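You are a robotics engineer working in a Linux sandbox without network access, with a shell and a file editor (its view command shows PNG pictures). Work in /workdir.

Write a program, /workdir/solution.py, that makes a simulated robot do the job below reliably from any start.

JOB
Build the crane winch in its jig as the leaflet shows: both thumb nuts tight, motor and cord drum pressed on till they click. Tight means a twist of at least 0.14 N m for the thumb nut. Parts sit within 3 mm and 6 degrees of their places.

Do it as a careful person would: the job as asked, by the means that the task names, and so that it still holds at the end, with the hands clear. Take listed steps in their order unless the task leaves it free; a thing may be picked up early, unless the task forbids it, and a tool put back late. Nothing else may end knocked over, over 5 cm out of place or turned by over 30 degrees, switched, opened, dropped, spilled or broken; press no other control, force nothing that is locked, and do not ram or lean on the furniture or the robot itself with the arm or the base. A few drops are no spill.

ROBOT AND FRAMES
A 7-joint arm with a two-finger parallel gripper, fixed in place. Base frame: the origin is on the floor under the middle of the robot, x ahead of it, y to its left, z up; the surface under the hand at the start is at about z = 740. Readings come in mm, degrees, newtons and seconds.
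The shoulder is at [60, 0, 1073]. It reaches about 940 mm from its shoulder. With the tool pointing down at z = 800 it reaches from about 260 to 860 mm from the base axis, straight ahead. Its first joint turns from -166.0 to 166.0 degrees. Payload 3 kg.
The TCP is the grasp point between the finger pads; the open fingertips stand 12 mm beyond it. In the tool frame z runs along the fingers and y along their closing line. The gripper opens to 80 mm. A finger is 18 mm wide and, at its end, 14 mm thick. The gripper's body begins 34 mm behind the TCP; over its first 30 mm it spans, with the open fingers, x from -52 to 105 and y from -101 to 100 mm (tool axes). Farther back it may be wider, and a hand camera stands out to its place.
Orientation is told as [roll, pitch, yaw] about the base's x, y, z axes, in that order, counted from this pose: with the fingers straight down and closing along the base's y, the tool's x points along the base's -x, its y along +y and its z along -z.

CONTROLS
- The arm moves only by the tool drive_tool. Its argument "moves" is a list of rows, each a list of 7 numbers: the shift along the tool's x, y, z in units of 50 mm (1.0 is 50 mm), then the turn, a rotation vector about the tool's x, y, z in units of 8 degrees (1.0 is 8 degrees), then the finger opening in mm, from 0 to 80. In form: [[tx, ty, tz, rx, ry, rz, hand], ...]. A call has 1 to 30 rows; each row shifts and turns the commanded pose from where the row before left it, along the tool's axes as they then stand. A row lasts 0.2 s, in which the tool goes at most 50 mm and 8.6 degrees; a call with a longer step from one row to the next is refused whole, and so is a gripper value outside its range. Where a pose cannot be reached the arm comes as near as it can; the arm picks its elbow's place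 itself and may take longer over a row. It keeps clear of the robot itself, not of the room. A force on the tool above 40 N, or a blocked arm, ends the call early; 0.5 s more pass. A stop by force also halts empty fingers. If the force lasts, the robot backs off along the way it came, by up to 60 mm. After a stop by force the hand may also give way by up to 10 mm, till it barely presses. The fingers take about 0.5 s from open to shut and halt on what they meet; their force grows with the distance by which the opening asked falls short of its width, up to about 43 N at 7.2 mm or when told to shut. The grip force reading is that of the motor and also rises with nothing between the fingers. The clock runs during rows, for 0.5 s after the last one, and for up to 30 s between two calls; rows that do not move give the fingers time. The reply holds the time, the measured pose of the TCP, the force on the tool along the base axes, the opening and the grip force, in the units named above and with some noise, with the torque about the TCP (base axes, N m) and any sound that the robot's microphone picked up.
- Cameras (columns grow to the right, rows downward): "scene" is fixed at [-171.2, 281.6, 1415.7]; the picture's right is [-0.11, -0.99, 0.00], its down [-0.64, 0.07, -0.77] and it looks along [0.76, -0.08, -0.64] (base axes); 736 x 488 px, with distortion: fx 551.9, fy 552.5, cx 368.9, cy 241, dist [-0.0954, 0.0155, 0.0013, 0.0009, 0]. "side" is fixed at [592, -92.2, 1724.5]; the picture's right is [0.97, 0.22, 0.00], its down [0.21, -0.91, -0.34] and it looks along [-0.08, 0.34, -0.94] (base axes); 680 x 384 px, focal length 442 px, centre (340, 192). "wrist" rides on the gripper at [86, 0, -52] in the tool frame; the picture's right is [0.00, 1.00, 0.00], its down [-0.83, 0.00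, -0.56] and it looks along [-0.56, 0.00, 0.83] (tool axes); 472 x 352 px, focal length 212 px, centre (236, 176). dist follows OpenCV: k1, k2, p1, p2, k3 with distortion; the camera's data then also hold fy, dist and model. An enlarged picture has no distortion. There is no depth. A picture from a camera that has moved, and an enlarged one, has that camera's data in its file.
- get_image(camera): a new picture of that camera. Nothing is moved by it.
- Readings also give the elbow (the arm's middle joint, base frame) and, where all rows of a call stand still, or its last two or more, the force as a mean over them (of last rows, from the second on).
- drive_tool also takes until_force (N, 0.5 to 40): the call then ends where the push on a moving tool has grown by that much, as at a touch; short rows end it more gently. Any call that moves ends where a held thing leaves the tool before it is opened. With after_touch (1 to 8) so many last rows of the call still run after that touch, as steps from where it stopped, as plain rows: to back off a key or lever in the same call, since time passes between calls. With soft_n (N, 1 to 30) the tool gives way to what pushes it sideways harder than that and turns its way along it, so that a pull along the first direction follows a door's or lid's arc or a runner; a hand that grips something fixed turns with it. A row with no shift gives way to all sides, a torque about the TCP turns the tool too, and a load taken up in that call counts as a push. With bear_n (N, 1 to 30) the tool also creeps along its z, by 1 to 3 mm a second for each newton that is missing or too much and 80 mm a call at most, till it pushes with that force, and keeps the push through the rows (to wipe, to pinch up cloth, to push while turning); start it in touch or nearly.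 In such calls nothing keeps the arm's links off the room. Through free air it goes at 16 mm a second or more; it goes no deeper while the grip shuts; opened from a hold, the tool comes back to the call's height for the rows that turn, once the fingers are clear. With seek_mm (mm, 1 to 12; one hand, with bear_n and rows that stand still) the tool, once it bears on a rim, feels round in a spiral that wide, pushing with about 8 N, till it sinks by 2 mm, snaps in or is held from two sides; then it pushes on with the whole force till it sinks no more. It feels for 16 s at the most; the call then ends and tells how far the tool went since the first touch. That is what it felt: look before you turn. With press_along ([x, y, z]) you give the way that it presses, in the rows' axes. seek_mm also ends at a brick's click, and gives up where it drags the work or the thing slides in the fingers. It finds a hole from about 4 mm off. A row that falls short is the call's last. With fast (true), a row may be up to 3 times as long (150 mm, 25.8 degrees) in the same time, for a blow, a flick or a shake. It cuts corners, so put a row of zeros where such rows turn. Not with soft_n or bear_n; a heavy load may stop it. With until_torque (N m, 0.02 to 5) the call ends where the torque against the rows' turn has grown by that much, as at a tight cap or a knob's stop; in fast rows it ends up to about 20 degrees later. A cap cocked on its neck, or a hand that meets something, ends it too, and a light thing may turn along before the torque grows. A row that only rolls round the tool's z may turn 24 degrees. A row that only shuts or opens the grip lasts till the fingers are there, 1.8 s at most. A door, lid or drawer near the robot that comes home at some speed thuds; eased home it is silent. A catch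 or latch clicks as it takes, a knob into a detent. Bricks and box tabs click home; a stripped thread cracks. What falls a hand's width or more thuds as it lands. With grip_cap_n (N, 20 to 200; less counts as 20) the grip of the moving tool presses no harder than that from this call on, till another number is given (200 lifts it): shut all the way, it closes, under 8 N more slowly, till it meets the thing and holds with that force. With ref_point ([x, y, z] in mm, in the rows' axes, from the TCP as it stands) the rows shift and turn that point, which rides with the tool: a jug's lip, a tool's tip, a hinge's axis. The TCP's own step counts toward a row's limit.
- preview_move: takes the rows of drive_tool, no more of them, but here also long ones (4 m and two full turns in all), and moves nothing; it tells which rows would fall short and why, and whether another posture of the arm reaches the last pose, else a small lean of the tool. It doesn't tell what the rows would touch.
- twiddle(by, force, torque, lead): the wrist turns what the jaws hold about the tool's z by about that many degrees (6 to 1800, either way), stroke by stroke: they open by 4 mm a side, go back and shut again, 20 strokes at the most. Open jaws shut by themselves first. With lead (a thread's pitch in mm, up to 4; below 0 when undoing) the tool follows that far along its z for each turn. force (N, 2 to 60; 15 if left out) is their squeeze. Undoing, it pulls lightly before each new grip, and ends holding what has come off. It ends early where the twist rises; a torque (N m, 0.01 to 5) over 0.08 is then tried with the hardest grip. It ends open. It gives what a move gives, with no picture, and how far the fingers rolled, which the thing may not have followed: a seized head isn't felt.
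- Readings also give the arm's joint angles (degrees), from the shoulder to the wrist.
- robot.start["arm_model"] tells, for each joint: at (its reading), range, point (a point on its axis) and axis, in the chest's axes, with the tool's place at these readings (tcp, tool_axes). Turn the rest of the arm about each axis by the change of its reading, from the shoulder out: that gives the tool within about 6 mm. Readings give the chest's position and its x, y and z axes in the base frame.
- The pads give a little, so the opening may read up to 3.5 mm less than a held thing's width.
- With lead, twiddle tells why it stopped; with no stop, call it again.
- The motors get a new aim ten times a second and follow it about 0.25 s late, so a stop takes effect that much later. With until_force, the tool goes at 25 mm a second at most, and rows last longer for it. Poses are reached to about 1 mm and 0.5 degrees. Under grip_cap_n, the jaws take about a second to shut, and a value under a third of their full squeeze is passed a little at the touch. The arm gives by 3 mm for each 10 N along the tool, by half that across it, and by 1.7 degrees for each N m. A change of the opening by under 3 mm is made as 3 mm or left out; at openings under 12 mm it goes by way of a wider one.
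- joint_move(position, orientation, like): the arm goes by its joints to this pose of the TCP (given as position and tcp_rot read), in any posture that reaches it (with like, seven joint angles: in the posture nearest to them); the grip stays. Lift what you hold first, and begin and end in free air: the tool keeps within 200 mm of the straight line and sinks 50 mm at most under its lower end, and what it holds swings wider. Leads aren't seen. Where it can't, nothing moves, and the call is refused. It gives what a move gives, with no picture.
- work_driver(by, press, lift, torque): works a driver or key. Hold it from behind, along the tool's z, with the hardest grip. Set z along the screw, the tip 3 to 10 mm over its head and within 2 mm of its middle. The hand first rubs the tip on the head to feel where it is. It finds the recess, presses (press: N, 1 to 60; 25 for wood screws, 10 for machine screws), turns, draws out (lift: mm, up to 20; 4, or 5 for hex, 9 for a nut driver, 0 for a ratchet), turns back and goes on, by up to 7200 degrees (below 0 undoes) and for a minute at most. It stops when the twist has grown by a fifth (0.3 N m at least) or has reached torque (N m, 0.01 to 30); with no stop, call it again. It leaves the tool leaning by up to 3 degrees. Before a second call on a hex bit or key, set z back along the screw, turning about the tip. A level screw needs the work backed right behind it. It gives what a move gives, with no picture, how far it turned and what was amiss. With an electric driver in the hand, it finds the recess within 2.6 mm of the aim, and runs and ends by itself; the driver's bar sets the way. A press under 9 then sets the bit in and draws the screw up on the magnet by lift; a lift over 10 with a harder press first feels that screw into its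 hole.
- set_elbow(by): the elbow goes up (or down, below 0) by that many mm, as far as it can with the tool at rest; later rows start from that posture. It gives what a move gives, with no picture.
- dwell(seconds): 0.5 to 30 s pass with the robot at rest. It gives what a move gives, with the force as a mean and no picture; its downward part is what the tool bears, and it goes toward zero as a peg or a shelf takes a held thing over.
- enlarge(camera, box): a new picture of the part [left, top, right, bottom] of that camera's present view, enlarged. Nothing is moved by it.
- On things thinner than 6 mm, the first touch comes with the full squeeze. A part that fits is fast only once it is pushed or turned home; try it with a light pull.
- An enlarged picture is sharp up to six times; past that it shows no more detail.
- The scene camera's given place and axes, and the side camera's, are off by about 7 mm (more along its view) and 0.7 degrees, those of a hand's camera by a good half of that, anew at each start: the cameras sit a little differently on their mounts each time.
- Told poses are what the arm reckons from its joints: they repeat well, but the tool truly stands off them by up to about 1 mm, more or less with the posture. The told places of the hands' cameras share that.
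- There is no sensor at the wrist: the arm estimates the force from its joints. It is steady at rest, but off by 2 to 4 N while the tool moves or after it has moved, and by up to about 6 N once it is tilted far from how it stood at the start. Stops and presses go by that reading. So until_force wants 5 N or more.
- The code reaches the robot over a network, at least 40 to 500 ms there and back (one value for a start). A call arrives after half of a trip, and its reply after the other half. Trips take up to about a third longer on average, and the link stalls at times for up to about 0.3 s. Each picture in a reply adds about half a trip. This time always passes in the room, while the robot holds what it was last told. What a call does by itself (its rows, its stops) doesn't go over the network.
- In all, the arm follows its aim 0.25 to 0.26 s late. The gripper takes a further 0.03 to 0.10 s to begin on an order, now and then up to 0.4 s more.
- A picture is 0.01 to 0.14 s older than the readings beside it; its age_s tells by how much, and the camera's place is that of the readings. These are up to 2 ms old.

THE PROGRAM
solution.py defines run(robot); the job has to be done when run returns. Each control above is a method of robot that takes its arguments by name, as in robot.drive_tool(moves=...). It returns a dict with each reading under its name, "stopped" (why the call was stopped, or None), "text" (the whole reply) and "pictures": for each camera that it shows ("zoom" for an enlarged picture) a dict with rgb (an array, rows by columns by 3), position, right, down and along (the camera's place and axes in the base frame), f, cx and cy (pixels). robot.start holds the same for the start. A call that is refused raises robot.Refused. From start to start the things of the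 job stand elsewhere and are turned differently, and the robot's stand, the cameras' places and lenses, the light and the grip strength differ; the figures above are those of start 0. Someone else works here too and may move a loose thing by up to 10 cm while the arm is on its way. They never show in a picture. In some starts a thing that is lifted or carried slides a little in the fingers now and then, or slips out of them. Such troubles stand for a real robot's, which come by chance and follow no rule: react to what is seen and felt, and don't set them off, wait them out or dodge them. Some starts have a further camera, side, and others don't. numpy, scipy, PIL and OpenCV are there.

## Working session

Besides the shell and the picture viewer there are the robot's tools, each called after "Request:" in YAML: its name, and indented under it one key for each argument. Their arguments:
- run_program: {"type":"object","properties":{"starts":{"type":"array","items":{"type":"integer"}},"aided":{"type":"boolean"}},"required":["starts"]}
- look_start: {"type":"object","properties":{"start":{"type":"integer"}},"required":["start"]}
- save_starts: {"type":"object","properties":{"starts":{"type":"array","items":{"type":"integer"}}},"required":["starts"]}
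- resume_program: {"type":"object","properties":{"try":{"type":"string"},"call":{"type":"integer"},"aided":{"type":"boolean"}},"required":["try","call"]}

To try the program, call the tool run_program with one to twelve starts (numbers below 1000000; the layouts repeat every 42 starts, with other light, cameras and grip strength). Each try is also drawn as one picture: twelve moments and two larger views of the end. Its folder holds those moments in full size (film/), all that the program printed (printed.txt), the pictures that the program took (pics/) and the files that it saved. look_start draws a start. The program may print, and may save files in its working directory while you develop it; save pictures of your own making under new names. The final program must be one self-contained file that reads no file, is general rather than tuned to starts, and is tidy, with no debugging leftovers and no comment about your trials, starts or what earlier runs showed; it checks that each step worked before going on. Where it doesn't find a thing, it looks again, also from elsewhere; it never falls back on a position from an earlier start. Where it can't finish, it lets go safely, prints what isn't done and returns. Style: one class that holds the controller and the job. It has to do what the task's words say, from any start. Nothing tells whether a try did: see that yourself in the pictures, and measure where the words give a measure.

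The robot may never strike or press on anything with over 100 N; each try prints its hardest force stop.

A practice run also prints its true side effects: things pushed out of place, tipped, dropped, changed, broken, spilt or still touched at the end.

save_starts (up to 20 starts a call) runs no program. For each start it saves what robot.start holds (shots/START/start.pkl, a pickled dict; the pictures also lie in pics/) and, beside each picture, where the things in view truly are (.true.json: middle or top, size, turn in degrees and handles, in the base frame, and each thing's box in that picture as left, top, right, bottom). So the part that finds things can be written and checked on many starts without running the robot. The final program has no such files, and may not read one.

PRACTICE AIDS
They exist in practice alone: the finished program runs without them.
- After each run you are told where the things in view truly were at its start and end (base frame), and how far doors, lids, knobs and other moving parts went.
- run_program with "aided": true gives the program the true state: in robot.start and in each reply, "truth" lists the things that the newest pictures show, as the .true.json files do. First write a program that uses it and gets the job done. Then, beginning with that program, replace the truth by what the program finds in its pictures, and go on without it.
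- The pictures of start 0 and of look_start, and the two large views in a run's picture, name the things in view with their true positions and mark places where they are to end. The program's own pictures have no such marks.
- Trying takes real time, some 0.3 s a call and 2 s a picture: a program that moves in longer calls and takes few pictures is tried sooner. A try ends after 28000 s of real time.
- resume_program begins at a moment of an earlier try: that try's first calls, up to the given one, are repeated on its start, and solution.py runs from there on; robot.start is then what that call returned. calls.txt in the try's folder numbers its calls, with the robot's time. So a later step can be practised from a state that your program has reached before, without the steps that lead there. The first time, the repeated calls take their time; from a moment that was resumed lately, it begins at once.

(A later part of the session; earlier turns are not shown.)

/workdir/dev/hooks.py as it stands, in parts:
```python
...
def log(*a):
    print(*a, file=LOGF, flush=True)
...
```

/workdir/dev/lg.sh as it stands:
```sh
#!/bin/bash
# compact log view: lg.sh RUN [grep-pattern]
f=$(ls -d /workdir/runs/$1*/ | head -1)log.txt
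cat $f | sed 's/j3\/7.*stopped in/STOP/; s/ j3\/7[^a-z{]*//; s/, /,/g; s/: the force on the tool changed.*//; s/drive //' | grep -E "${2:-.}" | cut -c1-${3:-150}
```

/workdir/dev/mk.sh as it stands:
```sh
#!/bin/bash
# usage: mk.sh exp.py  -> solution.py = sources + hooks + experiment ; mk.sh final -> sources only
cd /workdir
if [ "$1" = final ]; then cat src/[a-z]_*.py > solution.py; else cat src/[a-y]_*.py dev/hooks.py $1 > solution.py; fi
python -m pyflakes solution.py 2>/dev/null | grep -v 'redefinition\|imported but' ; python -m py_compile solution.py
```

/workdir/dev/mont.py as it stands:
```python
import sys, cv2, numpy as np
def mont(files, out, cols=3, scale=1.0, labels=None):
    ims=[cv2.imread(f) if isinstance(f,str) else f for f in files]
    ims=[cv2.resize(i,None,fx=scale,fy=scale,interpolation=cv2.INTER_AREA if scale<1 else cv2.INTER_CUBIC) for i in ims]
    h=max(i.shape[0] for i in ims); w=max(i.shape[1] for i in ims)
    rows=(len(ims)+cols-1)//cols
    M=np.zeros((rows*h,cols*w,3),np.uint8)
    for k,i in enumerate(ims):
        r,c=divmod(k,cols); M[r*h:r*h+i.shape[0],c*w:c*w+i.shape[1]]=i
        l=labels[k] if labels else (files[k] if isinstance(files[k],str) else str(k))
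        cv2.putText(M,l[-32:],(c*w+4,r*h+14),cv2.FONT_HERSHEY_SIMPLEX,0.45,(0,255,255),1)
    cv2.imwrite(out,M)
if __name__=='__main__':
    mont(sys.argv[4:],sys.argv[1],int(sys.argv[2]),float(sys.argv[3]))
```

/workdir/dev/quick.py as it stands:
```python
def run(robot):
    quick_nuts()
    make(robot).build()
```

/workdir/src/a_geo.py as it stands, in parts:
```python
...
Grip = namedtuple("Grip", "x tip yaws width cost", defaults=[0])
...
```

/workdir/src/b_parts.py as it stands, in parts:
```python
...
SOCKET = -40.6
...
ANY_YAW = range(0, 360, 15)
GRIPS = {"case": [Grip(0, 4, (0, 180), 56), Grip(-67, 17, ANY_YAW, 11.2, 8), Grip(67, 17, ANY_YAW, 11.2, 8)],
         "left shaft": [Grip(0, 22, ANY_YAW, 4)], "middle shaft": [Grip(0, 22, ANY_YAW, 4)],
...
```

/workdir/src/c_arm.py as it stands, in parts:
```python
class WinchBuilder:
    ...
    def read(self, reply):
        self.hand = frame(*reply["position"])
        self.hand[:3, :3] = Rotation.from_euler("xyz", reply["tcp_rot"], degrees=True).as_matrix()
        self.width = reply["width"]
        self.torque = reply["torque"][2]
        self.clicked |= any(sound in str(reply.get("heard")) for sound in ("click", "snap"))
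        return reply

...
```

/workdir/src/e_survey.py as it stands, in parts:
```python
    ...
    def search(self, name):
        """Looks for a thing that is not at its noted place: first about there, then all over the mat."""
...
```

```bash
cd /workdir && dev/lg.sh 025_start15 '.' 190 | awk '/>> mount case/,0' | grep -v '>> take_stock' | head -70; grep -h 'TRUE moved' runs/025*/log.txt | grep -v 'tilt 0$' | head -40
```

```text
>> mount case
>> pick case
#21 t54 n8  p [-229.56,3.14,85.5] [0.0,0.0,179.7] F [-0.1,0.1,0.8] T -0.07 w 72.0 g 0.1
   fit7 case q=0.66 d [1.46,-0.87,0.42,-0.0,0.0,-0.43] at [-228.54,1.13,0.42] -0.4 tilt 0.0
   fit8 case q=0.80 d [-1.46,0.87,0.43,0.0,-0.0,-0.43] at [-228.54,1.13,0.43] 179.6 tilt 0.0
#23 t57 n4  p [-228.3,2.15,36.3] [-0.1,0.0,179.7] F [-0.6,-0.2,0.0] T 0.02 w 72.0 g 0.0
#24 t59 n5 {'until_force': 10} p [-227.66,1.93,16.7] [0.0,0.0,179.7] F [1.3,-0.3,-0.7] T 0.02 w 72.0 g 0.0
   fit9 case q=0.77 d [-0.18,-0.17,0.1,-0.0,-0.0,0.04] at [-228.37,1.3,0.54] 179.6 tilt 0.0
#26 t62 n7  p [-228.37,1.23,16.4] [0.0,0.0,179.7] F [0.5,-0.5,-0.7] T 0.02 w 72.0 g 0.1
#27 t64 n3  p [-228.44,1.16,16.3] [-0.1,-0.1,179.7] F [0.9,-0.5,-0.7] T 0.01 w 55.5 g 27.6
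#28 t66 n7  p [-229.01,1.59,41.0] [0.0,0.0,179.7] F [0.5,1.1,-0.5] T 0.09 w 55.5 g 28.2
<< pick case True 
>> insert case
#29 t73 n26  p [0.8,-0.36,44.4] [0.1,-0.1,0.1] F [0.3,0.0,-1.0] T 0.09 w 55.5 g 27.9
    TRUE in hand [-4.0,-0.5,7.1] tilt 0 mine [-5.0,-0.2,7.1] tilt 0.2
    TRUE in hand [-4.0,-0.5,7.1] tilt 0 mine [-5.0,-0.2,7.1] tilt 0.2
   fit10 case q=0.77 d [0.28,-0.22,-0.19,-0.06,-0.01,-0.01] at [1.01,-0.69,28.45] 0.0 tilt 0.1
   fit11 case q=0.69 d [0.02,-0.24,0.02,0.12,0.1,-0.08] at [0.71,-0.66,28.66] -0.1 tilt 0.3
   fit12 jig q=0.96 d [0.05,0.12,0.11,-0.01,-0.01,0.01] at [0.05,0.12,0.11] 0.0 tilt 0.0
#32 t76 n4  p [0.73,-0.29,35.4] [0.1,-0.1,0.1] F [0.7,-0.5,-1.3] T 0.0 w 55.5 g 28.3
    TRUE in hand [-4.0,-0.5,6.1] tilt 0 mine [-4.7,-0.4,7.0] tilt 0.1
    TRUE in hand [-4.0,-0.5,6.1] tilt 0 mine [-4.7,-0.4,7.0] tilt 0.1
   fit13 case q=0.79 d [0.16,-0.39,-0.59,-0.12,-0.01,-0.02] at [0.82,-0.8,19.04] -0.0 tilt 0.1
   fit14 case q=0.76 d [0.02,-0.41,-0.57,-0.09,-0.03,-0.02] at [0.68,-0.81,19.06] -0.0 tilt 0.1
   fit15 jig q=0.92 d [-0.07,-0.19,-0.27,-0.01,0.01,-0.06] at [-0.02,-0.06,-0.16] -0.1 tilt 0.0
#35 t80 n7  p [-0.4,0.28,35.7] [0.1,-0.1,0.1] F [0.5,-0.3,-1.1] T 0.11 w 55.1 g 27.0
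#36 t82 n7  p [0.03,0.98,35.6] [0.0,-0.2,-0.1] F [0.1,0.2,-0.1] T -0.02 w 55.1 g 26.8
#37 t84 n8 {'until_force': 6.0} p [0.1,0.91,30.8] [0.0,0.0,-0.1] F [-0.4,-0.3,0.1] T 0.06 w 55.1 g 27.2 STOP row 7
#38 t86 n3  p [-0.04,1.05,39.5] [0.1,-0.2,-0.1] F [-0.4,0.0,-1.5] T -0.09 w 55.1 g 26.9
#39 t87 n3  p [0.24,0.49,36.1] [0.0,-0.1,-0.1] F [-1.2,1.5,-0.5] T -0.08 w 55.1 g 27.3
    TRUE in hand [-3.5,0.1,2.4] tilt 0 mine [-4.9,-0.5,6.6] tilt 0.0
    TRUE in hand [-3.5,0.1,2.4] tilt 0 mine [-4.9,-0.5,6.6] tilt 0.0
   fit16 case q=0.77 d [0.41,-0.12,-4.51,-0.08,-0.04,0.15] at [0.58,0.24,15.82] -0.0 tilt 0.0
   fit17 case q=0.64 d [0.01,-0.14,-4.74,-0.12,-0.26,0.18] at [0.24,0.21,15.59] -0.0 tilt 0.3
   fit18 jig q=0.88 d [0.06,0.21,0.24,-0.02,-0.03,-0.02] at [0.04,0.15,0.07] -0.1 tilt 0.0
#42 t91 n7  p [0.38,0.91,40.0] [0.0,-0.2,-0.1] F [1.0,0.0,-1.0] T -0.02 w 55.1 g 27.6
#43 t93 n7  p [0.73,0.41,39.4] [0.0,-0.1,-0.1] F [0.4,-0.6,-0.1] T -0.06 w 55.1 g 27.5
#44 t95 n7 {'until_force': 6.0} p [0.59,0.41,33.8] [-0.1,-0.1,-0.1] F [0.1,-0.2,0.3] T 0.1 w 0.8 g 0.1 STOP row 6: the held thing left the tool; the commanded pose is  
#45 t97 n5 {'until_force': 6} p [0.59,0.56,33.7] [0.0,-0.1,-0.1] F [0.7,-0.9,0.0] T 0.05 w 0.0 g 21.9 STOP row 3
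#46 t98 n5 {'until_force': 9} p [-0.61,0.35,33.6] [0.0,-0.1,-0.1] F [0.4,-0.9,0.6] T 0.0 w 0.0 g 21.9 STOP row 4
#47 t100 n5 {'until_force': 12} p [-0.76,0.35,33.6] [0.0,-0.1,-0.1] F [-0.3,-1.1,1.3] T -0.04 w 0.0 g 22.0 STOP row 4
#48 t105 n3 {'bear_n': 9,'seek_mm': 2.5,'press_along': [0.0017453283658983088,-0.0,0.9999984769132877]} p [-2.35,4.82,33.7] [-0.1,-0.1,-0.2] F [0.4,0.6,-0.7] T -0.08 w 0.0 g 21.6 STOP row 3:
    TEXT mean force: [-0.68,-2.45,8.08] | torque: [-0.07,0.08,-0.08] | the tool went since the first touch: [1.9,4.1,0.1] | stops so far: 1,the hardest at 40 N | stopped in row 3: the force 
#49 t107 n3  p [-2.07,5.38,43.0] [0.0,-0.2,-0.1] F [-0.4,0.7,-0.4] T -0.01 w 0.0 g 22.7{'stops so far': '1,the hardest at 40 N'}
#50 t108 n3  p [-0.96,0.99,39.6] [0.0,-0.1,-0.1] F [-0.1,-0.7,-0.1] T 0.06 w 0.0 g 21.6{'stops so far': '1,the hardest at 40 N'}
<< insert case False gap 9.3
>> put_down
#51 t110 n3  p [-0.96,0.99,39.6] [0.0,-0.1,-0.1] F [-0.2,-0.6,0.0] T 0.07 w 63.5 g 0.0{'stops so far': '1,the hardest at 40 N'}
#52 t112 n5  p [-0.9,0.64,84.4] [0.0,-0.1,-0.1] F [0.1,-0.1,-1.1] T -0.16 w 63.5 g 0.1{'stops so far': '1,the hardest at 40 N'}
<< put_down  
>> search case
#53 t117 n20  p [-0.42,-108.97,269.5] [-0.1,8.0,90.0] F [0.7,-0.3,0.6] T 0.03 w 80.0 g 0.1{'stops so far': '1,the hardest at 40 N'}
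    TRUE moved winch case [-3.9,1.3,32.5] yaw -0.3 tilt 0
<< take_stock ['tray','drum','spacer','left nut','right nut'] 
#55 t125 n7  p [-169.64,-214.3,269.1] [-0.2,8.0,90.0] F [1.3,0.0,-0.5] T -0.05 w 80.0 g 0.1{'stops so far': '1,the hardest at 40 N'}
<< take_stock ['bridge','left nut','right nut'] 
#57 t134 n12  p [190.01,-213.92,269.6] [-0.1,8.0,90.0] F [-0.2,0.8,-0.2] T 0.05 w 80.0 g 0.0{'stops so far': '1,the hardest at 40 N'}
<< take_stock ['tray','bridge','drum','spacer','left nut','right nut'] 
#59 t142 n7  p [0.28,-214.97,269.4] [-0.2,8.0,90.0] F [0.6,0.1,0.1] T 0.0 w 80.0 g 0.0{'stops so far': '1,the hardest at 40 N'}
<< take_stock ['bridge','drum','spacer','left nut','right nut'] 
#61 t151 n10  p [-280.15,-119.66,269.0] [-0.2,8.0,90.0] F [0.6,0.7,-0.2] T 0.06 w 80.0 g 0.1{'stops so far': '1,the hardest at 40 N'}
<< take_stock ['bridge','spacer','left nut'] 
#63 t161 n16  p [279.96,-119.15,270.4] [-0.1,8.0,90.0] F [-0.1,0.3,-0.6] T 0.13 w 80.0 g 0.1{'stops so far': '1,the hardest at 40 N'}
<< take_stock ['tray','drum','left nut','right nut'] 
#65 t170 n11  p [0.37,-328.89,270.0] [-0.2,8.0,90.0] F [-0.1,0.9,0.3] T -0.01 w 80.0 g 0.0{'stops so far': '1,the hardest at 40 N'}
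<< take_stock ['bridge','drum','spacer','left nut','right nut'] 
#67 t177 n3  p [0.44,-328.82,270.0] [-0.2,8.0,90.0] F [0.1,0.9,0.7] T -0.02 w 80.0 g 0.1{'stops so far': '1,the hardest at 40 N'}
#68 t179 n5  p [0.02,-329.24,315.3] [-0.2,8.0,90.0] F [0.7,0.8,-0.6] T 0.08 w 80.0 g 0.3{'stops so far': '1,the hardest at 40 N'}
    TRUE moved long shaft [29.5, -0.4, 41.4] yaw -150.2 tilt 2
    TRUE moved winch case [-5.9, -1.0, 42.4] yaw 0.1 tilt 1
    TRUE moved thumb nut [74.8, 135.2, 9.4] yaw 94.2 tilt 90
    TRUE moved thumb nut [153.0, -34.3, 8.7] yaw 179.2 tilt 51
```

```bash
cd /workdir && python - <<'E'
import re,glob,numpy as np,collections
for f in sorted(glob.glob('/workdir/runs/02[345]*/log.txt')):
    cur=None; D=collections.defaultdict(list)
    for l in open(f):
        if l.startswith('>> mount'): cur=l[9:].strip()
        m=re.search(r'TRUE in hand (\[.*?\]) tilt (\d+) mine (\[.*?\])',l)
        if m:
            d=np.array(eval(m[1]))-eval(m[3])
            if np.hypot(*d[:2])<7: D[cur].append((np.array(eval(m[1])),int(m[2]),d))
    out=[]
    for n,v in D.items():
        P=np.array([x[0] for x in v]); d=np.array([x[2] for x in v]); t=max(x[1] for x in v)
        if np.ptp(P,axis=0).max()>1.9 or np.abs(d).max()>2.0 or t>2: out.append(f'{n}: range {np.round(np.ptp(P,axis=0),1).tolist()} err {np.round(d[np.abs(d).max(1).argmax()],1).tolist()} tilt {t}')
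    print(f[14:-8],out)
E
dev/lg.sh 025_start6 '.' 170 | awk '/>> mount case/,/>> mount left/' | grep -v take_stock | sed -n 8,26p;  dev/lg.sh 025_start9 '.' 170 | awk '/>> insert middle/,/<< insert middle/' | grep -E 'TRUE|shaft|until'
```

```text
023_start0 ['green gear: range [0.4, 0.6, 0.7] err [1.3, -0.1, 0.7] tilt 3']
023_start1 ['left nut: range [1.5, 0.7, 2.9] err [0.6, 0.6, -3.1] tilt 5']
024_start2 ['case: range [1.0, 0.3, 0.4] err [0.9, -0.6, -5.5] tilt 0']
024_start3 []
024_start4 ['green gear: range [0.2, 0.3, 0.0] err [0.9, 0.1, 0.9] tilt 3']
024_start5 ['green gear: range [0.5, 0.4, 0.3] err [0.5, 0.4, 0.7] tilt 3']
025_start10 []
025_start11 ['case: range [0.1, 0.2, 0.5] err [0.9, -0.9, -3.0] tilt 0', 'bridge: range [0.5, 0.2, 0.7] err [-0.4, 0.4, -5.1] tilt 3', 'motor: range [0.2, 0.6, 1.0] err [-0.8, -0.4, 2.7] tilt 3']
025_start12 ['green gear: range [0.4, 0.6, 0.5] err [-0.1, 0.7, 0.2] tilt 5', 'bridge: range [0.1, 0.2, 0.3] err [0.3, 0.2, -5.0] tilt 1']
025_start13 ['middle shaft: range [0.6, 0.5, 0.3] err [0.7, -0.3, -2.2] tilt 0', 'green gear: range [0.1, 0.3, 0.0] err [0.5, -0.3, -1.1] tilt 3', 'bridge: range [0.2, 0.5, 0.3] err [0.4, -0.3, -2.6] tilt 0', 'spacer: range [0.0, 0.8, 0.1] err [1.7, -0.7, -2.4] tilt 3']
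025_start14 ['spacer: range [0.5, 0.3, 0.4] err [2.1, -0.6, -1.6] tilt 2']
025_start15 ['case: range [0.5, 0.6, 4.7] err [1.4, 0.6, -4.2] tilt 0']
025_start16 ['green gear: range [0.4, 0.7, 0.9] err [-0.6, 0.5, 1.3] tilt 3']
025_start17 []
025_start18 ['case: range [0.4, 0.7, 0.3] err [0.7, 0.4, -6.6] tilt 1', 'bridge: range [0.3, 0.5, 0.1] err [-0.5, 1.1, -5.2] tilt 2']
025_start6 ['green gear: range [0.2, 0.3, 0.2] err [-0.3, 0.8, 0.4] tilt 3', 'white gear: range [0.5, 0.2, 1.0] err [-1.7, -0.5, -3.9] tilt 3']
025_start8 ['left nut: range [0.7, 0.7, 0.2] err [2.3, -0.2, -0.7] tilt 0']
025_start9 []
   fit10 case q=0.66 d [-0.33,0.28,-0.16,0.0,0.0,-0.03] at [-288.38,74.76,-0.28] 138.6 tilt 0.0
#25 t57 n4  p [-287.09,72.95,38.7] [0.2,-10.2,138.6] F [-1.0,1.1,-0.1] T 0.03 w 72.5 g 0.1
#26 t59 n5 {'until_force': 10} p [-287.16,73.73,18.0] [0.2,-10.2,138.6] F [-0.2,0.7,-0.9] T 0.07 w 72.5 g 0.0
   fit11 case q=0.73 d [0.05,0.14,0.04,-0.0,-0.0,0.01] at [-288.27,74.84,-0.25] -41.4 tilt 0.0
#28 t60 n3  p [-287.16,73.58,18.1] [0.2,-10.2,138.6] F [-0.4,0.8,-1.1] T 0.05 w 55.2 g 28.0
#29 t62 n7  p [-286.59,73.44,43.5] [0.2,-10.2,138.6] F [-0.7,1.5,-3.8] T -0.13 w 55.2 g 27.5
<< pick case True 
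>> insert case
#30 t64 n22  p [-266.56,67.78,138.6] [-0.1,-10.3,141.3] F [1.7,0.6,-4.3] T 0.03 w 0.0 g 22.0 STOP row 5: the held thing left the tool; the commanded pose is  {'heard': 't
    HEARD thud
<< insert case False gap 110.3
>> put_down
#31 t66 n3  p [-266.78,68.13,138.7] [-0.1,-10.3,141.3] F [1.0,0.5,-3.9] T -0.01 w 63.6 g 0.1
#32 t68 n5  p [-267.13,67.92,183.3] [-0.1,-10.3,141.3] F [0.2,-0.8,-3.2] T -0.11 w 63.6 g 0.2
<< put_down  
>> search case
#33 t71 n14  p [-268.08,-100.45,269.9] [-0.1,7.7,90.2] F [1.6,-0.3,-1.2] T 0.14 w 79.9 g 0.0
<< search case  
<< mount case False 
>> insert middle shaft
    TRUE in hand [0.6,-0.6,-16.9] tilt 1 mine [-0.2,0.2,-16.7] tilt 0.4
    TRUE in hand [0.6,-0.6,-16.9] tilt 1 mine [-0.2,0.2,-16.7] tilt 0.4
   fit30 middle shaft q=0.86 d [0.01,-0.16,0.26,-0.25,-0.05,0.0] at [3.36,0.22,34.44] -15.4 tilt 0.5
   fit31 middle shaft q=0.86 d [-0.0,-0.16,0.26,-0.25,-0.11,0.01] at [3.38,0.23,34.45] -15.4 tilt 0.5
    TRUE in hand [0.5,0.1,-17.0] tilt 0 mine [-0.1,-0.0,-16.5] tilt 0.1
    TRUE in hand [-16.5,16.0,-29.1] tilt 0 mine [-0.1,-0.0,-16.5] tilt 0.1
    TRUE in hand [0.5,0.1,-17.0] tilt 0 mine [-0.1,-0.0,-16.5] tilt 0.1
    TRUE in hand [-16.5,16.0,-29.1] tilt 0 mine [-0.1,-0.0,-16.5] tilt 0.1
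   fit33 middle shaft q=0.87 d [0.01,0.12,0.3,-0.12,-0.04,-0.0] at [2.21,0.19,24.58] -15.4 tilt 0.1
   fit34 middle shaft q=0.87 d [-0.0,0.12,0.3,-0.12,-0.08,0.0] at [2.22,0.2,24.59] -15.4 tilt 0.1
#79 t123 n8 {'until_force': 6.0} p [3.33,0.14,54.3] [0.1,0.1,44.9] F [0.4,-3.0,0.6] T 0.1 w 3.0 g 34.0 STOP row 6
    TRUE in hand [0.3,0.3,-16.9] tilt 0 mine [-0.1,0.3,-16.4] tilt 0.1
    TRUE in hand [-18.7,16.2,-29.0] tilt 0 mine [-0.1,0.3,-16.4] tilt 0.1
    TRUE in hand [0.3,0.3,-16.9] tilt 0 mine [-0.1,0.3,-16.4] tilt 0.1
    TRUE in hand [-18.7,16.2,-29.0] tilt 0 mine [-0.1,0.3,-16.4] tilt 0.1
   fit36 middle shaft q=0.79 d [0.1,0.14,1.02,-0.1,-0.02,-0.01] at [3.94,1.68,25.2] -15.4 tilt 0.1
   fit37 middle shaft q=0.82 d [-0.0,0.14,1.08,-0.11,-0.49,-0.0] at [4.07,1.81,25.27] -15.4 tilt 0.5
#86 t131 n8 {'until_force': 6.0} p [3.82,0.35,54.3] [0.1,0.1,45.0] F [1.4,-0.9,0.7] T 0.02 w 3.0 g 34.0 STOP row 7
    TRUE in hand [-0.1,-0.5,-17.3] tilt 0 mine [-0.1,0.3,-15.7] tilt 0.1
    TRUE in hand [-16.1,16.4,-28.4] tilt 0 mine [-0.1,0.3,-15.7] tilt 0.1
    TRUE in hand [-0.1,-0.5,-17.3] tilt 0 mine [-0.1,0.3,-15.7] tilt 0.1
    TRUE in hand [-16.1,16.4,-28.4] tilt 0 mine [-0.1,0.3,-15.7] tilt 0.1
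   fit39 middle shaft q=0.83 d [-0.0,-0.09,0.65,-0.13,0.09,0.0] at [3.01,0.12,24.23] -15.4 tilt 0.1
   fit40 middle shaft q=0.83 d [-0.0,-0.09,0.66,-0.13,0.19,0.0] at [2.96,0.08,24.25] -15.4 tilt 0.2
#93 t140 n8 {'until_force': 6.0} p [3.68,0.07,50.9] [-0.3,0.3,44.9] F [-0.7,-2.3,1.4] T 0.18 w 3.0 g 33.6
#94 t141 n5 {'until_force': 6} p [4.46,0.42,47.2] [-0.3,0.4,44.9] F [0.4,-1.8,1.3] T 0.1 w 3.0 g 34.3 STOP row 3
<< insert middle shaft True gap 0.0
```

```bash
cd /workdir
grep -l . runs/025_start10/log.txt >/dev/null; dev/lg.sh 025_start10 'fit.*(gear|shaft|spacer|nut) ' 60 | grep -v tray | awk '{printf "%s %s %s| ", $1,$2,$3}' | cut -c1-1500; ls runs/025_start10/pics | head -5; ls runs/025_start10/pics | wc -l
```

```text
fit20 left shaft| fit21 left shaft| fit22 left shaft| fit23 left shaft| fit25 left shaft| fit26 left shaft| fit28 left shaft| fit30 middle shaft| fit31 middle shaft| fit32 middle shaft| fit33 middle shaft| fit35 middle shaft| fit36 middle shaft| fit38 middle shaft| fit40 long shaft| fit41 long shaft| fit42 long shaft| fit43 long shaft| fit45 long shaft| fit46 long shaft| fit48 long shaft| fit50 red gear| fit51 red gear| fit52 red gear| fit53 red gear| fit55 long shaft| fit56 red gear| fit57 red gear| fit59 red gear| fit61 green gear| fit62 green gear| fit63 green gear| fit64 green gear| fit66 middle shaft| fit67 green gear| fit68 green gear| fit70 green gear| fit72 white gear| fit73 white gear| fit74 white gear| fit75 white gear| fit77 left shaft| fit78 white gear| fit79 white gear| fit81 white gear| fit92 left nut| fit93 left nut| fit94 left nut| fit95 left nut| fit97 left nut| fit98 left nut| fit100 left nut| fit101 left nut| fit102 left nut| fit103 left nut| fit105 left nut| fit106 left nut| fit118 spacer q=0.74| fit119 spacer q=0.65| fit120 spacer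 q=0.74| fit121 spacer q=0.61| fit123 long shaft| fit124 spacer q=0.56| fit125 spacer q=0.52| fit127 spacer q=0.75| fit133 long shaft| 
000_scene.json
000_scene.png
000_side.json
000_side.png
000_wrist.json
216
```

```bash
cd /workdir/runs/025_start10 && python ../../dev/mont.py /tmp/m.png 3 1 f041.jpg f042.jpg f062.jpg f063.jpg f093.jpg f120.jpg
```

```text
(no output)
```

View /tmp/m.png

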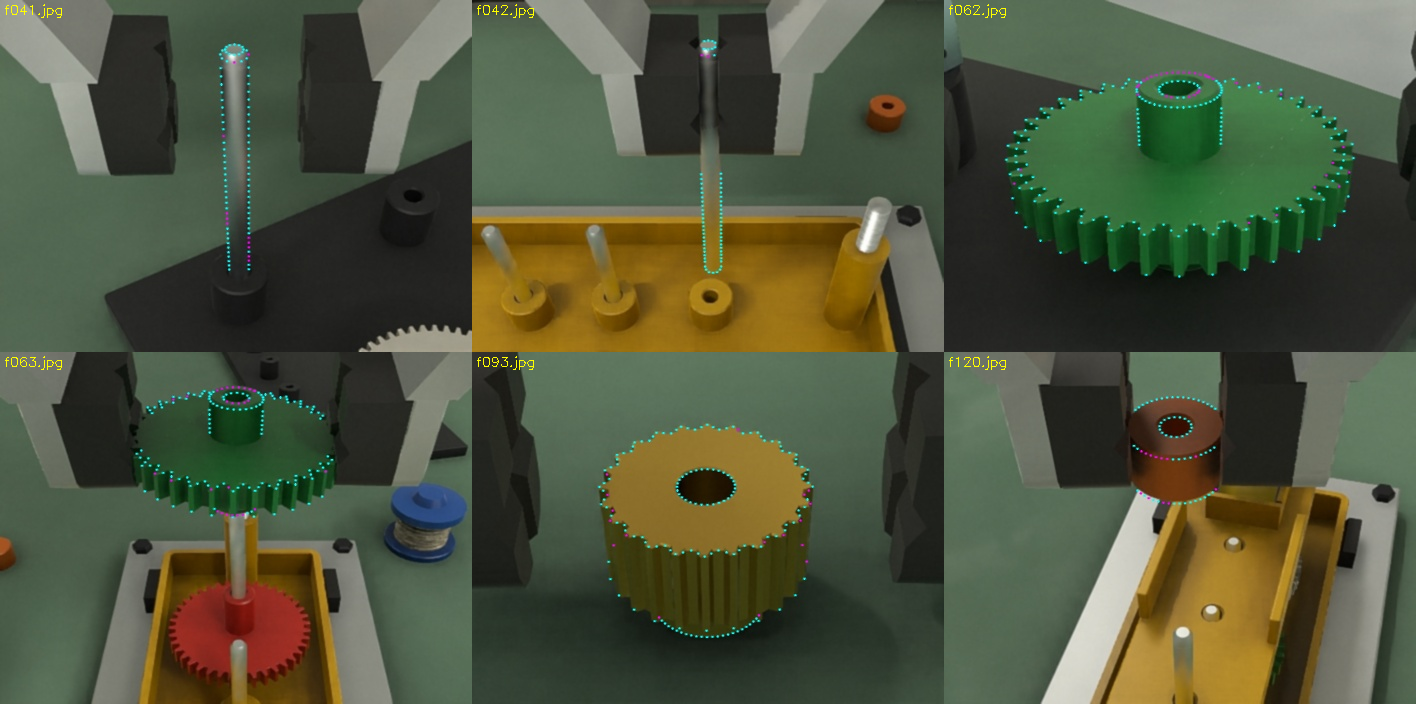

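```bash
cd /workdir && python - <<'E'
p='src/b_parts.py'; s=open(p).read()
i=s.index('GRIPS = {')
s=s[:i]+'''GRIPS = {"case": [Grip(0, 1.8, (0, 180), 56), Grip(-67, 15, ANY_YAW, 11.2, 8), Grip(67, 15, ANY_YAW, 11.2, 8)],
         "left shaft": [Grip(0, 19, ANY_YAW, 4)], "middle shaft": [Grip(0, 19, ANY_YAW, 4)],
         "long shaft": [Grip(0, 36, ANY_YAW, 4)], "red gear": [Grip(0, 9, ANY_YAW, 9)],
         "green gear": [Grip(0, 3.5, ANY_YAW, 36)], "white gear": [Grip(0, 7, ANY_YAW, 36)],
         "bridge": [Grip(-7, 1.5, (0, 180), 34.2), Grip(SOCKET, 4.5, (90, 270), 25, 8)],
         "left nut": [Grip(0, 2, ANY_YAW, 19.7)], "right nut": [Grip(0, 2, ANY_YAW, 19.7)],
         "motor": [Grip(0, 21, (0, 180), 15.2)], "spacer": [Grip(0, 1.5, ANY_YAW, 14)],
         "drum": [Grip(0, 2, ANY_YAW, 30)]}

'''
open(p,'w').write(s)
E
cat > dev/slide.py <<'E'
import re,glob,numpy as np,collections,sys
for f in sorted(glob.glob(f'/workdir/runs/{sys.argv[1]}*/log.txt')):
    cur=None; D=collections.defaultdict(list)
    for l in open(f):
        if l.startswith('>> mount'): cur=l[9:].strip()
        m=re.search(r'TRUE in hand (\[.*?\]) tilt (\d+) mine (\[.*?\])',l)
        if m:
            d=np.array(eval(m[1]))-eval(m[3])
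            if np.hypot(*d[:2])<7: D[cur].append((np.array(eval(m[1])),int(m[2]),d))
    out=[]
    for n,v in D.items():
        P=np.array([x[0] for x in v]); d=np.array([x[2] for x in v]); t=max(x[1] for x in v)
        if np.ptp(P,axis=0).max()>1.9 or np.abs(d).max()>2.0 or t>2: out.append(f'{n}: worst {np.round(d[np.abs(d).max(1).argmax()],1).tolist()} last {np.round(d[-1],1).tolist()} tilt {t}'.replace(', ',','))
    if out: print(f[14:-8],'; '.join(out))
E
dev/mk.sh dev/quick.py
```

```text
(no output)
```

Request:
run_program:
  starts: [3,6,11,12,13,15,18,44,45,48,53,57]
  aided: true

```text
start 3: the program ran to its end; ended at 588 s after 303 calls; force stops 0; side effects: none; picture: runs/026_start3/film.png
truly, at the start (base frame, mm): winch case middle [15.0, 569.0, 763.0], turned -143.0 degrees; long shaft middle [457.0, 493.0, 775.0], turned -152.0 degrees; red gear middle [547.0, 483.0, 756.0], turned -152.0 degrees; green gear middle [604.0, 514.0, 756.0], turned -152.0 degrees; white gear middle [489.0, 453.0, 756.0], turned -152.0 degrees; bridge plate middle [333.0, 384.0, 746.0], turned -155.0 degrees; spacer middle [123.0, 350.0, 744.0], turned 141.0 degrees; thumb nut middle [133.0, 613.0, 747.0], turned 167.0 degrees; thumb nut middle [139.0, 572.0, 747.0], turned -114.0 degrees; winch motor middle [585.0, 557.0, 766.0], turned 28.0 degrees; cord drum middle [491.0, 306.0, 752.0], turned 165.0 degrees; centre column middle [-250.0, 517.0, 801.0], turned 0.0 degrees
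truly, at the end (base frame, mm): winch case middle [275.0, 517.0, 773.0], turned 0.0 degrees; short shaft middle [260.0, 517.0, 770.0], turned 147.0 degrees; red gear middle [310.0, 517.0, 772.0], turned -105.0 degrees; green gear middle [284.0, 517.0, 772.0], turned -135.0 degrees; white gear middle [260.0, 517.0, 772.0], turned -135.0 degrees; bridge plate middle [280.0, 517.0, 789.0], turned 0.0 degrees; spacer middle [310.0, 517.0, 790.0], turned 126.0 degrees; thumb nut middle [347.0, 517.0, 798.0], turned -150.0 degrees; thumb nut middle [213.0, 517.0, 798.0], turned 151.0 degrees; winch motor middle [239.0, 517.0, 796.0], turned 0.0 degrees; cord drum middle [310.0, 517.0, 807.0], turned -166.0 degrees; gear stand middle [537.0, 500.0, 749.0], turned 28.0 degrees; leaflet middle [325.0, 793.0, 873.0], turned -2.0 degrees
The winch is built.

start 6: the program ran to its end; ended at 474 s after 310 calls; force stops 0; side effects: none; picture: runs/026_start6/film.png
truly, at the start (base frame, mm): winch case middle [484.0, 501.0, 763.0], turned -86.0 degrees; long shaft middle [788.0, 165.0, 775.0], turned 140.0 degrees; red gear middle [814.0, 79.0, 756.0], turned 140.0 degrees; green gear middle [864.0, 37.0, 756.0], turned 140.0 degrees; white gear middle [764.0, 120.0, 756.0], turned 140.0 degrees; bridge plate middle [384.0, 237.0, 746.0], turned 110.0 degrees; spacer middle [556.0, 195.0, 744.0], turned 146.0 degrees; thumb nut middle [477.0, 117.0, 747.0], turned 95.0 degrees; thumb nut middle [746.0, 34.0, 747.0], turned 11.0 degrees; winch motor middle [897.0, 72.0, 766.0], turned -40.0 degrees; cord drum middle [646.0, 337.0, 752.0], turned 37.0 degrees
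truly, at the end (base frame, mm): winch case middle [631.0, 242.0, 773.0], turned -45.0 degrees; short shaft middle [637.0, 236.0, 770.0], turned 164.0 degrees; red gear middle [656.0, 218.0, 772.0], turned 165.0 degrees; green gear middle [637.0, 236.0, 772.0], turned 105.0 degrees; white gear middle [620.0, 253.0, 772.0], turned 150.0 degrees; bridge plate middle [635.0, 239.0, 789.0], turned -45.0 degrees; thumb nut middle [682.0, 192.0, 798.0], turned -150.0 degrees; thumb nut middle [587.0, 286.0, 798.0], turned 45.0 degrees; winch motor middle [606.0, 268.0, 796.0], turned -45.0 degrees; cord drum middle [656.0, 218.0, 807.0], turned 7.0 degrees; leaflet middle [849.0, 353.0, 873.0], turned -38.0 degrees; gear stand middle [826.0, 93.0, 749.0], turned -40.0 degrees
The winch is built.

start 11: the program ran to its end; ended at 166 s after 89 calls; force stops 0; side effects: none; picture: runs/026_start11/film.png
truly, at the start (base frame, mm): winch case middle [538.0, 358.0, 763.0], turned -25.0 degrees; long shaft middle [796.0, 19.0, 775.0], turned 130.0 degrees; red gear middle [807.0, -70.0, 756.0], turned 130.0 degrees; green gear middle [849.0, -120.0, 756.0], turned 130.0 degrees; white gear middle [765.0, -21.0, 756.0], turned 130.0 degrees; bridge plate middle [505.0, 131.0, 746.0], turned -42.0 degrees; spacer middle [856.0, 61.0, 744.0], turned 109.0 degrees; thumb nut middle [458.0, 243.0, 747.0], turned 57.0 degrees; thumb nut middle [699.0, -96.0, 747.0], turned 61.0 degrees; winch motor middle [887.0, -92.0, 766.0], turned -50.0 degrees; cord drum middle [817.0, 165.0, 752.0], turned -120.0 degrees; centre column middle [330.0, 542.0, 801.0], turned -45.0 degrees; top knob middle [210.0, 443.0, 755.0], turned -45.0 degrees; collar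 middle [267.0, 486.0, 744.0], turned 135.0 degrees
truly, at the end (base frame, mm): winch case middle [702.0, 171.0, 773.0], turned -45.0 degrees; long shaft middle [797.0, 19.0, 775.0], turned 130.0 degrees; short shaft middle [825.0, 45.0, 742.0], turned -127.0 degrees; red gear middle [807.0, -71.0, 756.0], turned 130.0 degrees; green gear middle [849.0, -120.0, 756.0], turned 130.0 degrees; white gear middle [765.0, -21.0, 756.0], turned 130.0 degrees; bridge plate middle [505.0, 131.0, 746.0], turned -42.0 degrees; spacer middle [856.0, 61.0, 744.0], turned 109.0 degrees; thumb nut middle [458.0, 243.0, 747.0], turned 57.0 degrees; thumb nut middle [699.0, -96.0, 747.0], turned 61.0 degrees; winch motor middle [887.0, -92.0, 766.0], turned -50.0 degrees; cord drum middle [817.0, 165.0, 752.0], turned -120.0 degrees
Stopped: the middle shaft was not found. Not done: middle shaft, long shaft, red gear, green gear, white gear, bridge, left nut, right nut, motor, spacer, drum.

start 12: the program ran to its end; ended at 484 s after 325 calls; force stops 0; side effects: none; picture: runs/026_start12/film.png
truly, at the start (base frame, mm): winch case middle [23.0, 687.0, 763.0], turned 4.0 degrees; long shaft middle [343.0, 653.0, 775.0], turned 168.0 degrees; short shaft middle [387.0, 644.0, 763.0], turned 168.0 degrees; short shaft middle [431.0, 634.0, 763.0], turned 168.0 degrees; red gear middle [406.0, 589.0, 756.0], turned 168.0 degrees; green gear middle [470.0, 575.0, 756.0], turned 168.0 degrees; white gear middle [343.0, 602.0, 756.0], turned 168.0 degrees; bridge plate middle [-65.0, 425.0, 746.0], turned -94.0 degrees; spacer middle [217.0, 409.0, 744.0], turned 134.0 degrees; thumb nut middle [205.0, 708.0, 747.0], turned 122.0 degrees; thumb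 nut middle [261.0, 545.0, 747.0], turned 23.0 degrees; winch motor middle [483.0, 620.0, 766.0], turned -12.0 degrees; cord drum middle [343.0, 499.0, 752.0], turned 155.0 degrees; gear stand middle [410.0, 608.0, 749.0], turned -12.0 degrees
truly, at the end (base frame, mm): winch case middle [126.0, 567.0, 773.0], turned 0.0 degrees; short shaft middle [111.0, 567.0, 770.0], turned 118.0 degrees; red gear middle [161.0, 567.0, 772.0], turned -135.0 degrees; green gear middle [135.0, 567.0, 772.0], turned -135.0 degrees; white gear middle [111.0, 567.0, 772.0], turned -165.0 degrees; bridge plate middle [131.0, 568.0, 789.0], turned 0.0 degrees; thumb nut middle [64.0, 567.0, 798.0], turned -150.0 degrees; thumb nut middle [198.0, 567.0, 798.0], turned 91.0 degrees; winch motor middle [91.0, 568.0, 796.0], turned -1.0 degrees; cord drum middle [161.0, 568.0, 807.0], turned 170.0 degrees; leaflet middle [95.0, 851.0, 873.0], turned -2.0 degrees; gear stand middle [412.0, 609.0, 749.0], turned -13.0 degrees
The winch is built.

start 13: the program ran to its end; ended at 458 s after 292 calls; force stops 1, the hardest at 40 N; side effects: none; picture: runs/026_start13/film.png
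truly, at the start (base frame, mm): winch case middle [508.0, 353.0, 763.0], turned 96.0 degrees; long shaft middle [776.0, 20.0, 775.0], turned 147.0 degrees; red gear middle [812.0, -63.0, 756.0], turned 147.0 degrees; green gear middle [866.0, -98.0, 756.0], turned 147.0 degrees; white gear middle [757.0, -27.0, 756.0], turned 147.0 degrees; bridge plate middle [314.0, 295.0, 746.0], turned -94.0 degrees; spacer middle [715.0, 56.0, 744.0], turned 140.0 degrees; thumb nut middle [569.0, -60.0, 747.0], turned 79.0 degrees; thumb nut middle [534.0, 50.0, 747.0], turned -86.0 degrees; winch motor middle [894.0, -60.0, 766.0], turned -33.0 degrees; cord drum middle [812.0, 149.0, 752.0], turned 151.0 degrees; gear stand middle [823.0, -46.0, 749.0], turned -33.0 degrees
truly, at the end (base frame, mm): winch case middle [631.0, 172.0, 773.0], turned -45.0 degrees; short shaft middle [620.0, 182.0, 770.0], turned 177.0 degrees; red gear middle [656.0, 147.0, 772.0], turned -150.0 degrees; green gear middle [637.0, 166.0, 772.0], turned 105.0 degrees; white gear middle [620.0, 183.0, 772.0], turned 165.0 degrees; bridge plate middle [635.0, 169.0, 789.0], turned -45.0 degrees; thumb nut middle [587.0, 216.0, 798.0], turned 105.0 degrees; thumb nut middle [682.0, 121.0, 798.0], turned -135.0 degrees; winch motor middle [606.0, 197.0, 796.0], turned -46.0 degrees; cord drum middle [656.0, 147.0, 807.0], turned -179.0 degrees; leaflet middle [831.0, 369.0, 873.0], turned -44.0 degrees; gear stand middle [823.0, -45.0, 749.0], turned -33.0 degrees
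The winch is built.

start 15: the program ran to its end; ended at 509 s after 269 calls; force stops 0; side effects: none; picture: runs/026_start15/film.png
truly, at the start (base frame, mm): winch case middle [511.0, 361.0, 763.0], turned 135.0 degrees; long shaft middle [826.0, 76.0, 775.0], turned 125.0 degrees; red gear middle [827.0, -15.0, 756.0], turned 125.0 degrees; green gear middle [865.0, -68.0, 756.0], turned 125.0 degrees; white gear middle [790.0, 39.0, 756.0], turned 125.0 degrees; bridge plate middle [476.0, 179.0, 746.0], turned 124.0 degrees; spacer middle [769.0, 259.0, 744.0], turned 91.0 degrees; thumb nut middle [559.0, 84.0, 747.0], turned 6.0 degrees; thumb nut middle [606.0, -34.0, 747.0], turned -110.0 degrees; winch motor middle [905.0, -44.0, 766.0], turned -55.0 degrees; cord drum middle [713.0, -111.0, 752.0], turned -7.0 degrees; leaflet middle [761.0, 472.0, 873.0], turned -48.0 degrees
truly, at the end (base frame, mm): winch case middle [667.0, 206.0, 773.0], turned -45.0 degrees; red gear middle [692.0, 182.0, 772.0], turned 150.0 degrees; green gear middle [673.0, 200.0, 772.0], turned 105.0 degrees; white gear middle [656.0, 217.0, 772.0], turned 149.0 degrees; bridge plate middle [671.0, 202.0, 789.0], turned -45.0 degrees; spacer middle [769.0, 259.0, 744.0], turned 91.0 degrees; thumb nut middle [623.0, 250.0, 798.0], turned 15.0 degrees; thumb nut middle [718.0, 156.0, 798.0], turned -30.0 degrees; winch motor middle [492.0, 377.0, 750.0], turned 57.0 degrees; cord drum middle [713.0, -111.0, 752.0], turned -7.0 degrees
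Stopped: the motor was not found. Not done: motor, spacer, drum.

start 18: the program ran to its end; ended at 467 s after 307 calls; force stops 0; side effects: none; picture: runs/026_start18/film.png
truly, at the start (base frame, mm): winch case middle [482.0, 508.0, 763.0], turned -57.0 degrees; long shaft middle [800.0, 100.0, 775.0], turned 134.0 degrees; red gear middle [817.0, 12.0, 756.0], turned 134.0 degrees; green gear middle [862.0, -35.0, 756.0], turned 134.0 degrees; white gear middle [772.0, 58.0, 756.0], turned 134.0 degrees; bridge plate middle [366.0, 353.0, 746.0], turned 160.0 degrees; spacer middle [577.0, 314.0, 744.0], turned 5.0 degrees; thumb nut middle [770.0, 205.0, 747.0], turned -89.0 degrees; thumb nut middle [475.0, 94.0, 747.0], turned -71.0 degrees; winch motor middle [898.0, -4.0, 766.0], turned -46.0 degrees; cord drum middle [612.0, -1.0, 752.0], turned 91.0 degrees; gear stand middle [831.0, 26.0, 749.0], turned -46.0 degrees
truly, at the end (base frame, mm): winch case middle [667.0, 206.0, 773.0], turned -45.0 degrees; red gear middle [692.0, 182.0, 772.0], turned 105.0 degrees; green gear middle [673.0, 200.0, 772.0], turned 105.0 degrees; white gear middle [656.0, 217.0, 772.0], turned 150.0 degrees; bridge plate middle [671.0, 203.0, 789.0], turned -45.0 degrees; thumb nut middle [623.0, 250.0, 798.0], turned -30.0 degrees; thumb nut middle [718.0, 156.0, 798.0], turned -105.0 degrees; winch motor middle [642.0, 232.0, 796.0], turned -45.0 degrees; cord drum middle [692.0, 182.0, 807.0], turned 106.0 degrees; leaflet middle [846.0, 374.0, 873.0], turned -42.0 degrees; gear stand middle [831.0, 25.0, 749.0], turned -45.0 degrees
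The winch is built.

start 44: the program ran to its end; ended at 491 s after 289 calls; force stops 0; side effects: none; picture: runs/026_start44/film.png
truly, at the start (base frame, mm): winch case middle [522.0, 489.0, 763.0], turned -148.0 degrees; long shaft middle [818.0, 184.0, 775.0], turned 122.0 degrees; red gear middle [815.0, 94.0, 756.0], turned 122.0 degrees; green gear middle [850.0, 39.0, 756.0], turned 122.0 degrees; white gear middle [781.0, 149.0, 756.0], turned 122.0 degrees; bridge plate middle [332.0, 398.0, 746.0], turned -89.0 degrees; spacer middle [613.0, 397.0, 744.0], turned -62.0 degrees; thumb nut middle [687.0, 353.0, 747.0], turned -75.0 degrees; thumb nut middle [735.0, 305.0, 747.0], turned 123.0 degrees; winch motor middle [891.0, 61.0, 766.0], turned -58.0 degrees; cord drum middle [562.0, 18.0, 752.0], turned 18.0 degrees
truly, at the end (base frame, mm): winch case middle [596.0, 277.0, 773.0], turned -45.0 degrees; short shaft middle [586.0, 288.0, 770.0], turned 147.0 degrees; red gear middle [621.0, 253.0, 772.0], turned 165.0 degrees; green gear middle [603.0, 271.0, 772.0], turned 105.0 degrees; white gear middle [586.0, 288.0, 772.0], turned 150.0 degrees; bridge plate middle [600.0, 273.0, 789.0], turned -45.0 degrees; spacer middle [621.0, 252.0, 790.0], turned -46.0 degrees; thumb nut middle [647.0, 226.0, 798.0], turned -90.0 degrees; thumb nut middle [552.0, 321.0, 798.0], turned -180.0 degrees; winch motor middle [571.0, 302.0, 796.0], turned -45.0 degrees; cord drum middle [621.0, 252.0, 807.0], turned 33.0 degrees; leaflet middle [856.0, 421.0, 873.0], turned -43.0 degrees; gear stand middle [832.0, 103.0, 749.0], turned -58.0 degrees
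The winch is built.

start 45: the program ran to its end; ended at 496 s after 299 calls; force stops 0; side effects: none; picture: runs/026_start45/film.png
truly, at the start (base frame, mm): winch case middle [15.0, 569.0, 763.0], turned -143.0 degrees; long shaft middle [457.0, 493.0, 775.0], turned -152.0 degrees; red gear middle [547.0, 483.0, 756.0], turned -152.0 degrees; green gear middle [604.0, 514.0, 756.0], turned -152.0 degrees; white gear middle [489.0, 453.0, 756.0], turned -152.0 degrees; bridge plate middle [333.0, 384.0, 746.0], turned -155.0 degrees; spacer middle [123.0, 350.0, 744.0], turned 141.0 degrees; thumb nut middle [133.0, 613.0, 747.0], turned 167.0 degrees; thumb nut middle [139.0, 572.0, 747.0], turned -114.0 degrees; winch motor middle [585.0, 557.0, 766.0], turned 28.0 degrees; cord drum middle [491.0, 306.0, 752.0], turned 165.0 degrees; gear stand middle [537.0, 501.0, 749.0], turned 28.0 degrees
truly, at the end (base frame, mm): winch case middle [275.0, 517.0, 773.0], turned 0.0 degrees; short shaft middle [260.0, 518.0, 770.0], turned 148.0 degrees; red gear middle [310.0, 518.0, 772.0], turned -89.0 degrees; green gear middle [284.0, 518.0, 772.0], turned -135.0 degrees; white gear middle [260.0, 518.0, 772.0], turned -135.0 degrees; bridge plate middle [280.0, 518.0, 789.0], turned 0.0 degrees; thumb nut middle [347.0, 517.0, 798.0], turned 105.0 degrees; thumb nut middle [213.0, 517.0, 798.0], turned -60.0 degrees; winch motor middle [239.0, 518.0, 796.0], turned 0.0 degrees; cord drum middle [310.0, 518.0, 807.0], turned -165.0 degrees; gear stand middle [537.0, 501.0, 749.0], turned 28.0 degrees; leaflet middle [325.0, 793.0, 873.0], turned -2.0 degrees
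The winch is built.

start 48: the program ran to its end; ended at 144 s after 67 calls; force stops 0; side effects: none; picture: runs/026_start48/film.png
truly, at the start (base frame, mm): winch case middle [484.0, 501.0, 763.0], turned -86.0 degrees; long shaft middle [788.0, 165.0, 775.0], turned 140.0 degrees; red gear middle [814.0, 79.0, 756.0], turned 140.0 degrees; green gear middle [864.0, 37.0, 756.0], turned 140.0 degrees; white gear middle [764.0, 120.0, 756.0], turned 140.0 degrees; bridge plate middle [384.0, 237.0, 746.0], turned 110.0 degrees; spacer middle [556.0, 195.0, 744.0], turned 146.0 degrees; thumb nut middle [477.0, 117.0, 747.0], turned 95.0 degrees; thumb nut middle [746.0, 34.0, 747.0], turned 11.0 degrees; winch motor middle [897.0, 72.0, 766.0], turned -40.0 degrees; cord drum middle [646.0, 337.0, 752.0], turned 37.0 degrees; gear stand middle [827.0, 94.0, 749.0], turned -40.0 degrees
truly, at the end (base frame, mm): winch case middle [631.0, 242.0, 773.0], turned -45.0 degrees; long shaft middle [788.0, 165.0, 775.0], turned 140.0 degrees; red gear middle [814.0, 79.0, 756.0], turned 140.0 degrees; green gear middle [864.0, 37.0, 756.0], turned 140.0 degrees; white gear middle [764.0, 120.0, 756.0], turned 140.0 degrees; bridge plate middle [384.0, 237.0, 746.0], turned 110.0 degrees; spacer middle [556.0, 195.0, 744.0], turned 146.0 degrees; thumb nut middle [477.0, 117.0, 747.0], turned 95.0 degrees; thumb nut middle [746.0, 34.0, 747.0], turned 11.0 degrees; winch motor middle [897.0, 72.0, 766.0], turned -40.0 degrees; cord drum middle [646.0, 337.0, 752.0], turned 37.0 degrees
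Stopped: the left shaft was not found. Not done: left shaft, middle shaft, long shaft, red gear, green gear, white gear, bridge, left nut, right nut, motor, spacer, drum.

start 53: the program ran to its end; ended at 129 s after 47 calls; force stops 0; side effects: none; picture: runs/026_start53/film.png
truly, at the start (base frame, mm): winch case middle [538.0, 358.0, 763.0], turned -25.0 degrees; long shaft middle [796.0, 19.0, 775.0], turned 130.0 degrees; short shaft middle [825.0, -15.0, 763.0], turned 130.0 degrees; short shaft middle [855.0, -50.0, 763.0], turned 130.0 degrees; red gear middle [807.0, -70.0, 756.0], turned 130.0 degrees; green gear middle [849.0, -120.0, 756.0], turned 130.0 degrees; white gear middle [765.0, -21.0, 756.0], turned 130.0 degrees; bridge plate middle [505.0, 131.0, 746.0], turned -42.0 degrees; spacer middle [856.0, 62.0, 744.0], turned 109.0 degrees; thumb nut middle [458.0, 243.0, 747.0], turned 57.0 degrees; thumb nut middle [699.0, -96.0, 747.0], turned 61.0 degrees; winch motor middle [887.0, -92.0, 766.0], turned -50.0 degrees; cord drum middle [817.0, 165.0, 752.0], turned -120.0 degrees
truly, at the end (base frame, mm): winch case middle [641.0, 239.0, 778.0], turned -50.0 degrees; long shaft middle [796.0, 19.0, 775.0], turned 130.0 degrees; short shaft middle [825.0, -15.0, 763.0], turned 130.0 degrees; short shaft middle [855.0, -50.0, 763.0], turned 130.0 degrees; red gear middle [807.0, -70.0, 756.0], turned 130.0 degrees; green gear middle [849.0, -120.0, 756.0], turned 130.0 degrees; white gear middle [765.0, -21.0, 756.0], turned 130.0 degrees; bridge plate middle [505.0, 131.0, 746.0], turned -42.0 degrees; spacer middle [856.0, 62.0, 744.0], turned 109.0 degrees; thumb nut middle [458.0, 243.0, 747.0],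 turned 57.0 degrees; thumb nut middle [699.0, -96.0, 747.0], turned 61.0 degrees; winch motor middle [887.0, -92.0, 766.0], turned -50.0 degrees; cord drum middle [817.0, 165.0, 752.0], turned -120.0 degrees
Stopped: the case was not found. Not done: case, left shaft, middle shaft, long shaft, red gear, green gear, white gear, bridge, left nut, right nut, motor, spacer, drum.

start 57: the program ran to its end; ended at 519 s after 291 calls; force stops 0; side effects: none; picture: runs/026_start57/film.png
truly, at the start (base frame, mm): winch case middle [511.0, 361.0, 763.0], turned 135.0 degrees; long shaft middle [826.0, 76.0, 775.0], turned 125.0 degrees; red gear middle [827.0, -15.0, 756.0], turned 125.0 degrees; green gear middle [865.0, -68.0, 756.0], turned 125.0 degrees; white gear middle [790.0, 39.0, 756.0], turned 125.0 degrees; bridge plate middle [476.0, 179.0, 746.0], turned 124.0 degrees; spacer middle [769.0, 259.0, 744.0], turned 91.0 degrees; thumb nut middle [559.0, 84.0, 747.0], turned 6.0 degrees; thumb nut middle [606.0, -34.0, 747.0], turned -110.0 degrees; winch motor middle [905.0, -44.0, 766.0], turned -55.0 degrees; cord drum middle [713.0, -111.0, 752.0], turned -7.0 degrees
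truly, at the end (base frame, mm): winch case middle [667.0, 206.0, 773.0], turned -45.0 degrees; red gear middle [692.0, 182.0, 772.0], turned 135.0 degrees; green gear middle [673.0, 200.0, 772.0], turned 105.0 degrees; white gear middle [656.0, 217.0, 772.0], turned 150.0 degrees; bridge plate middle [670.0, 203.0, 789.0], turned -45.0 degrees; spacer middle [691.0, 181.0, 790.0], turned -59.0 degrees; thumb nut middle [623.0, 250.0, 798.0], turned 15.0 degrees; thumb nut middle [718.0, 156.0, 798.0], turned 30.0 degrees; winch motor middle [642.0, 232.0, 796.0], turned -46.0 degrees; cord drum middle [691.0, 181.0, 807.0], turned -53.0 degrees; gear stand middle [844.0, -3.0, 749.0], turned -55.0 degrees; leaflet middle [761.0, 472.0, 873.0], turned -48.0 degrees
The winch is built.
```

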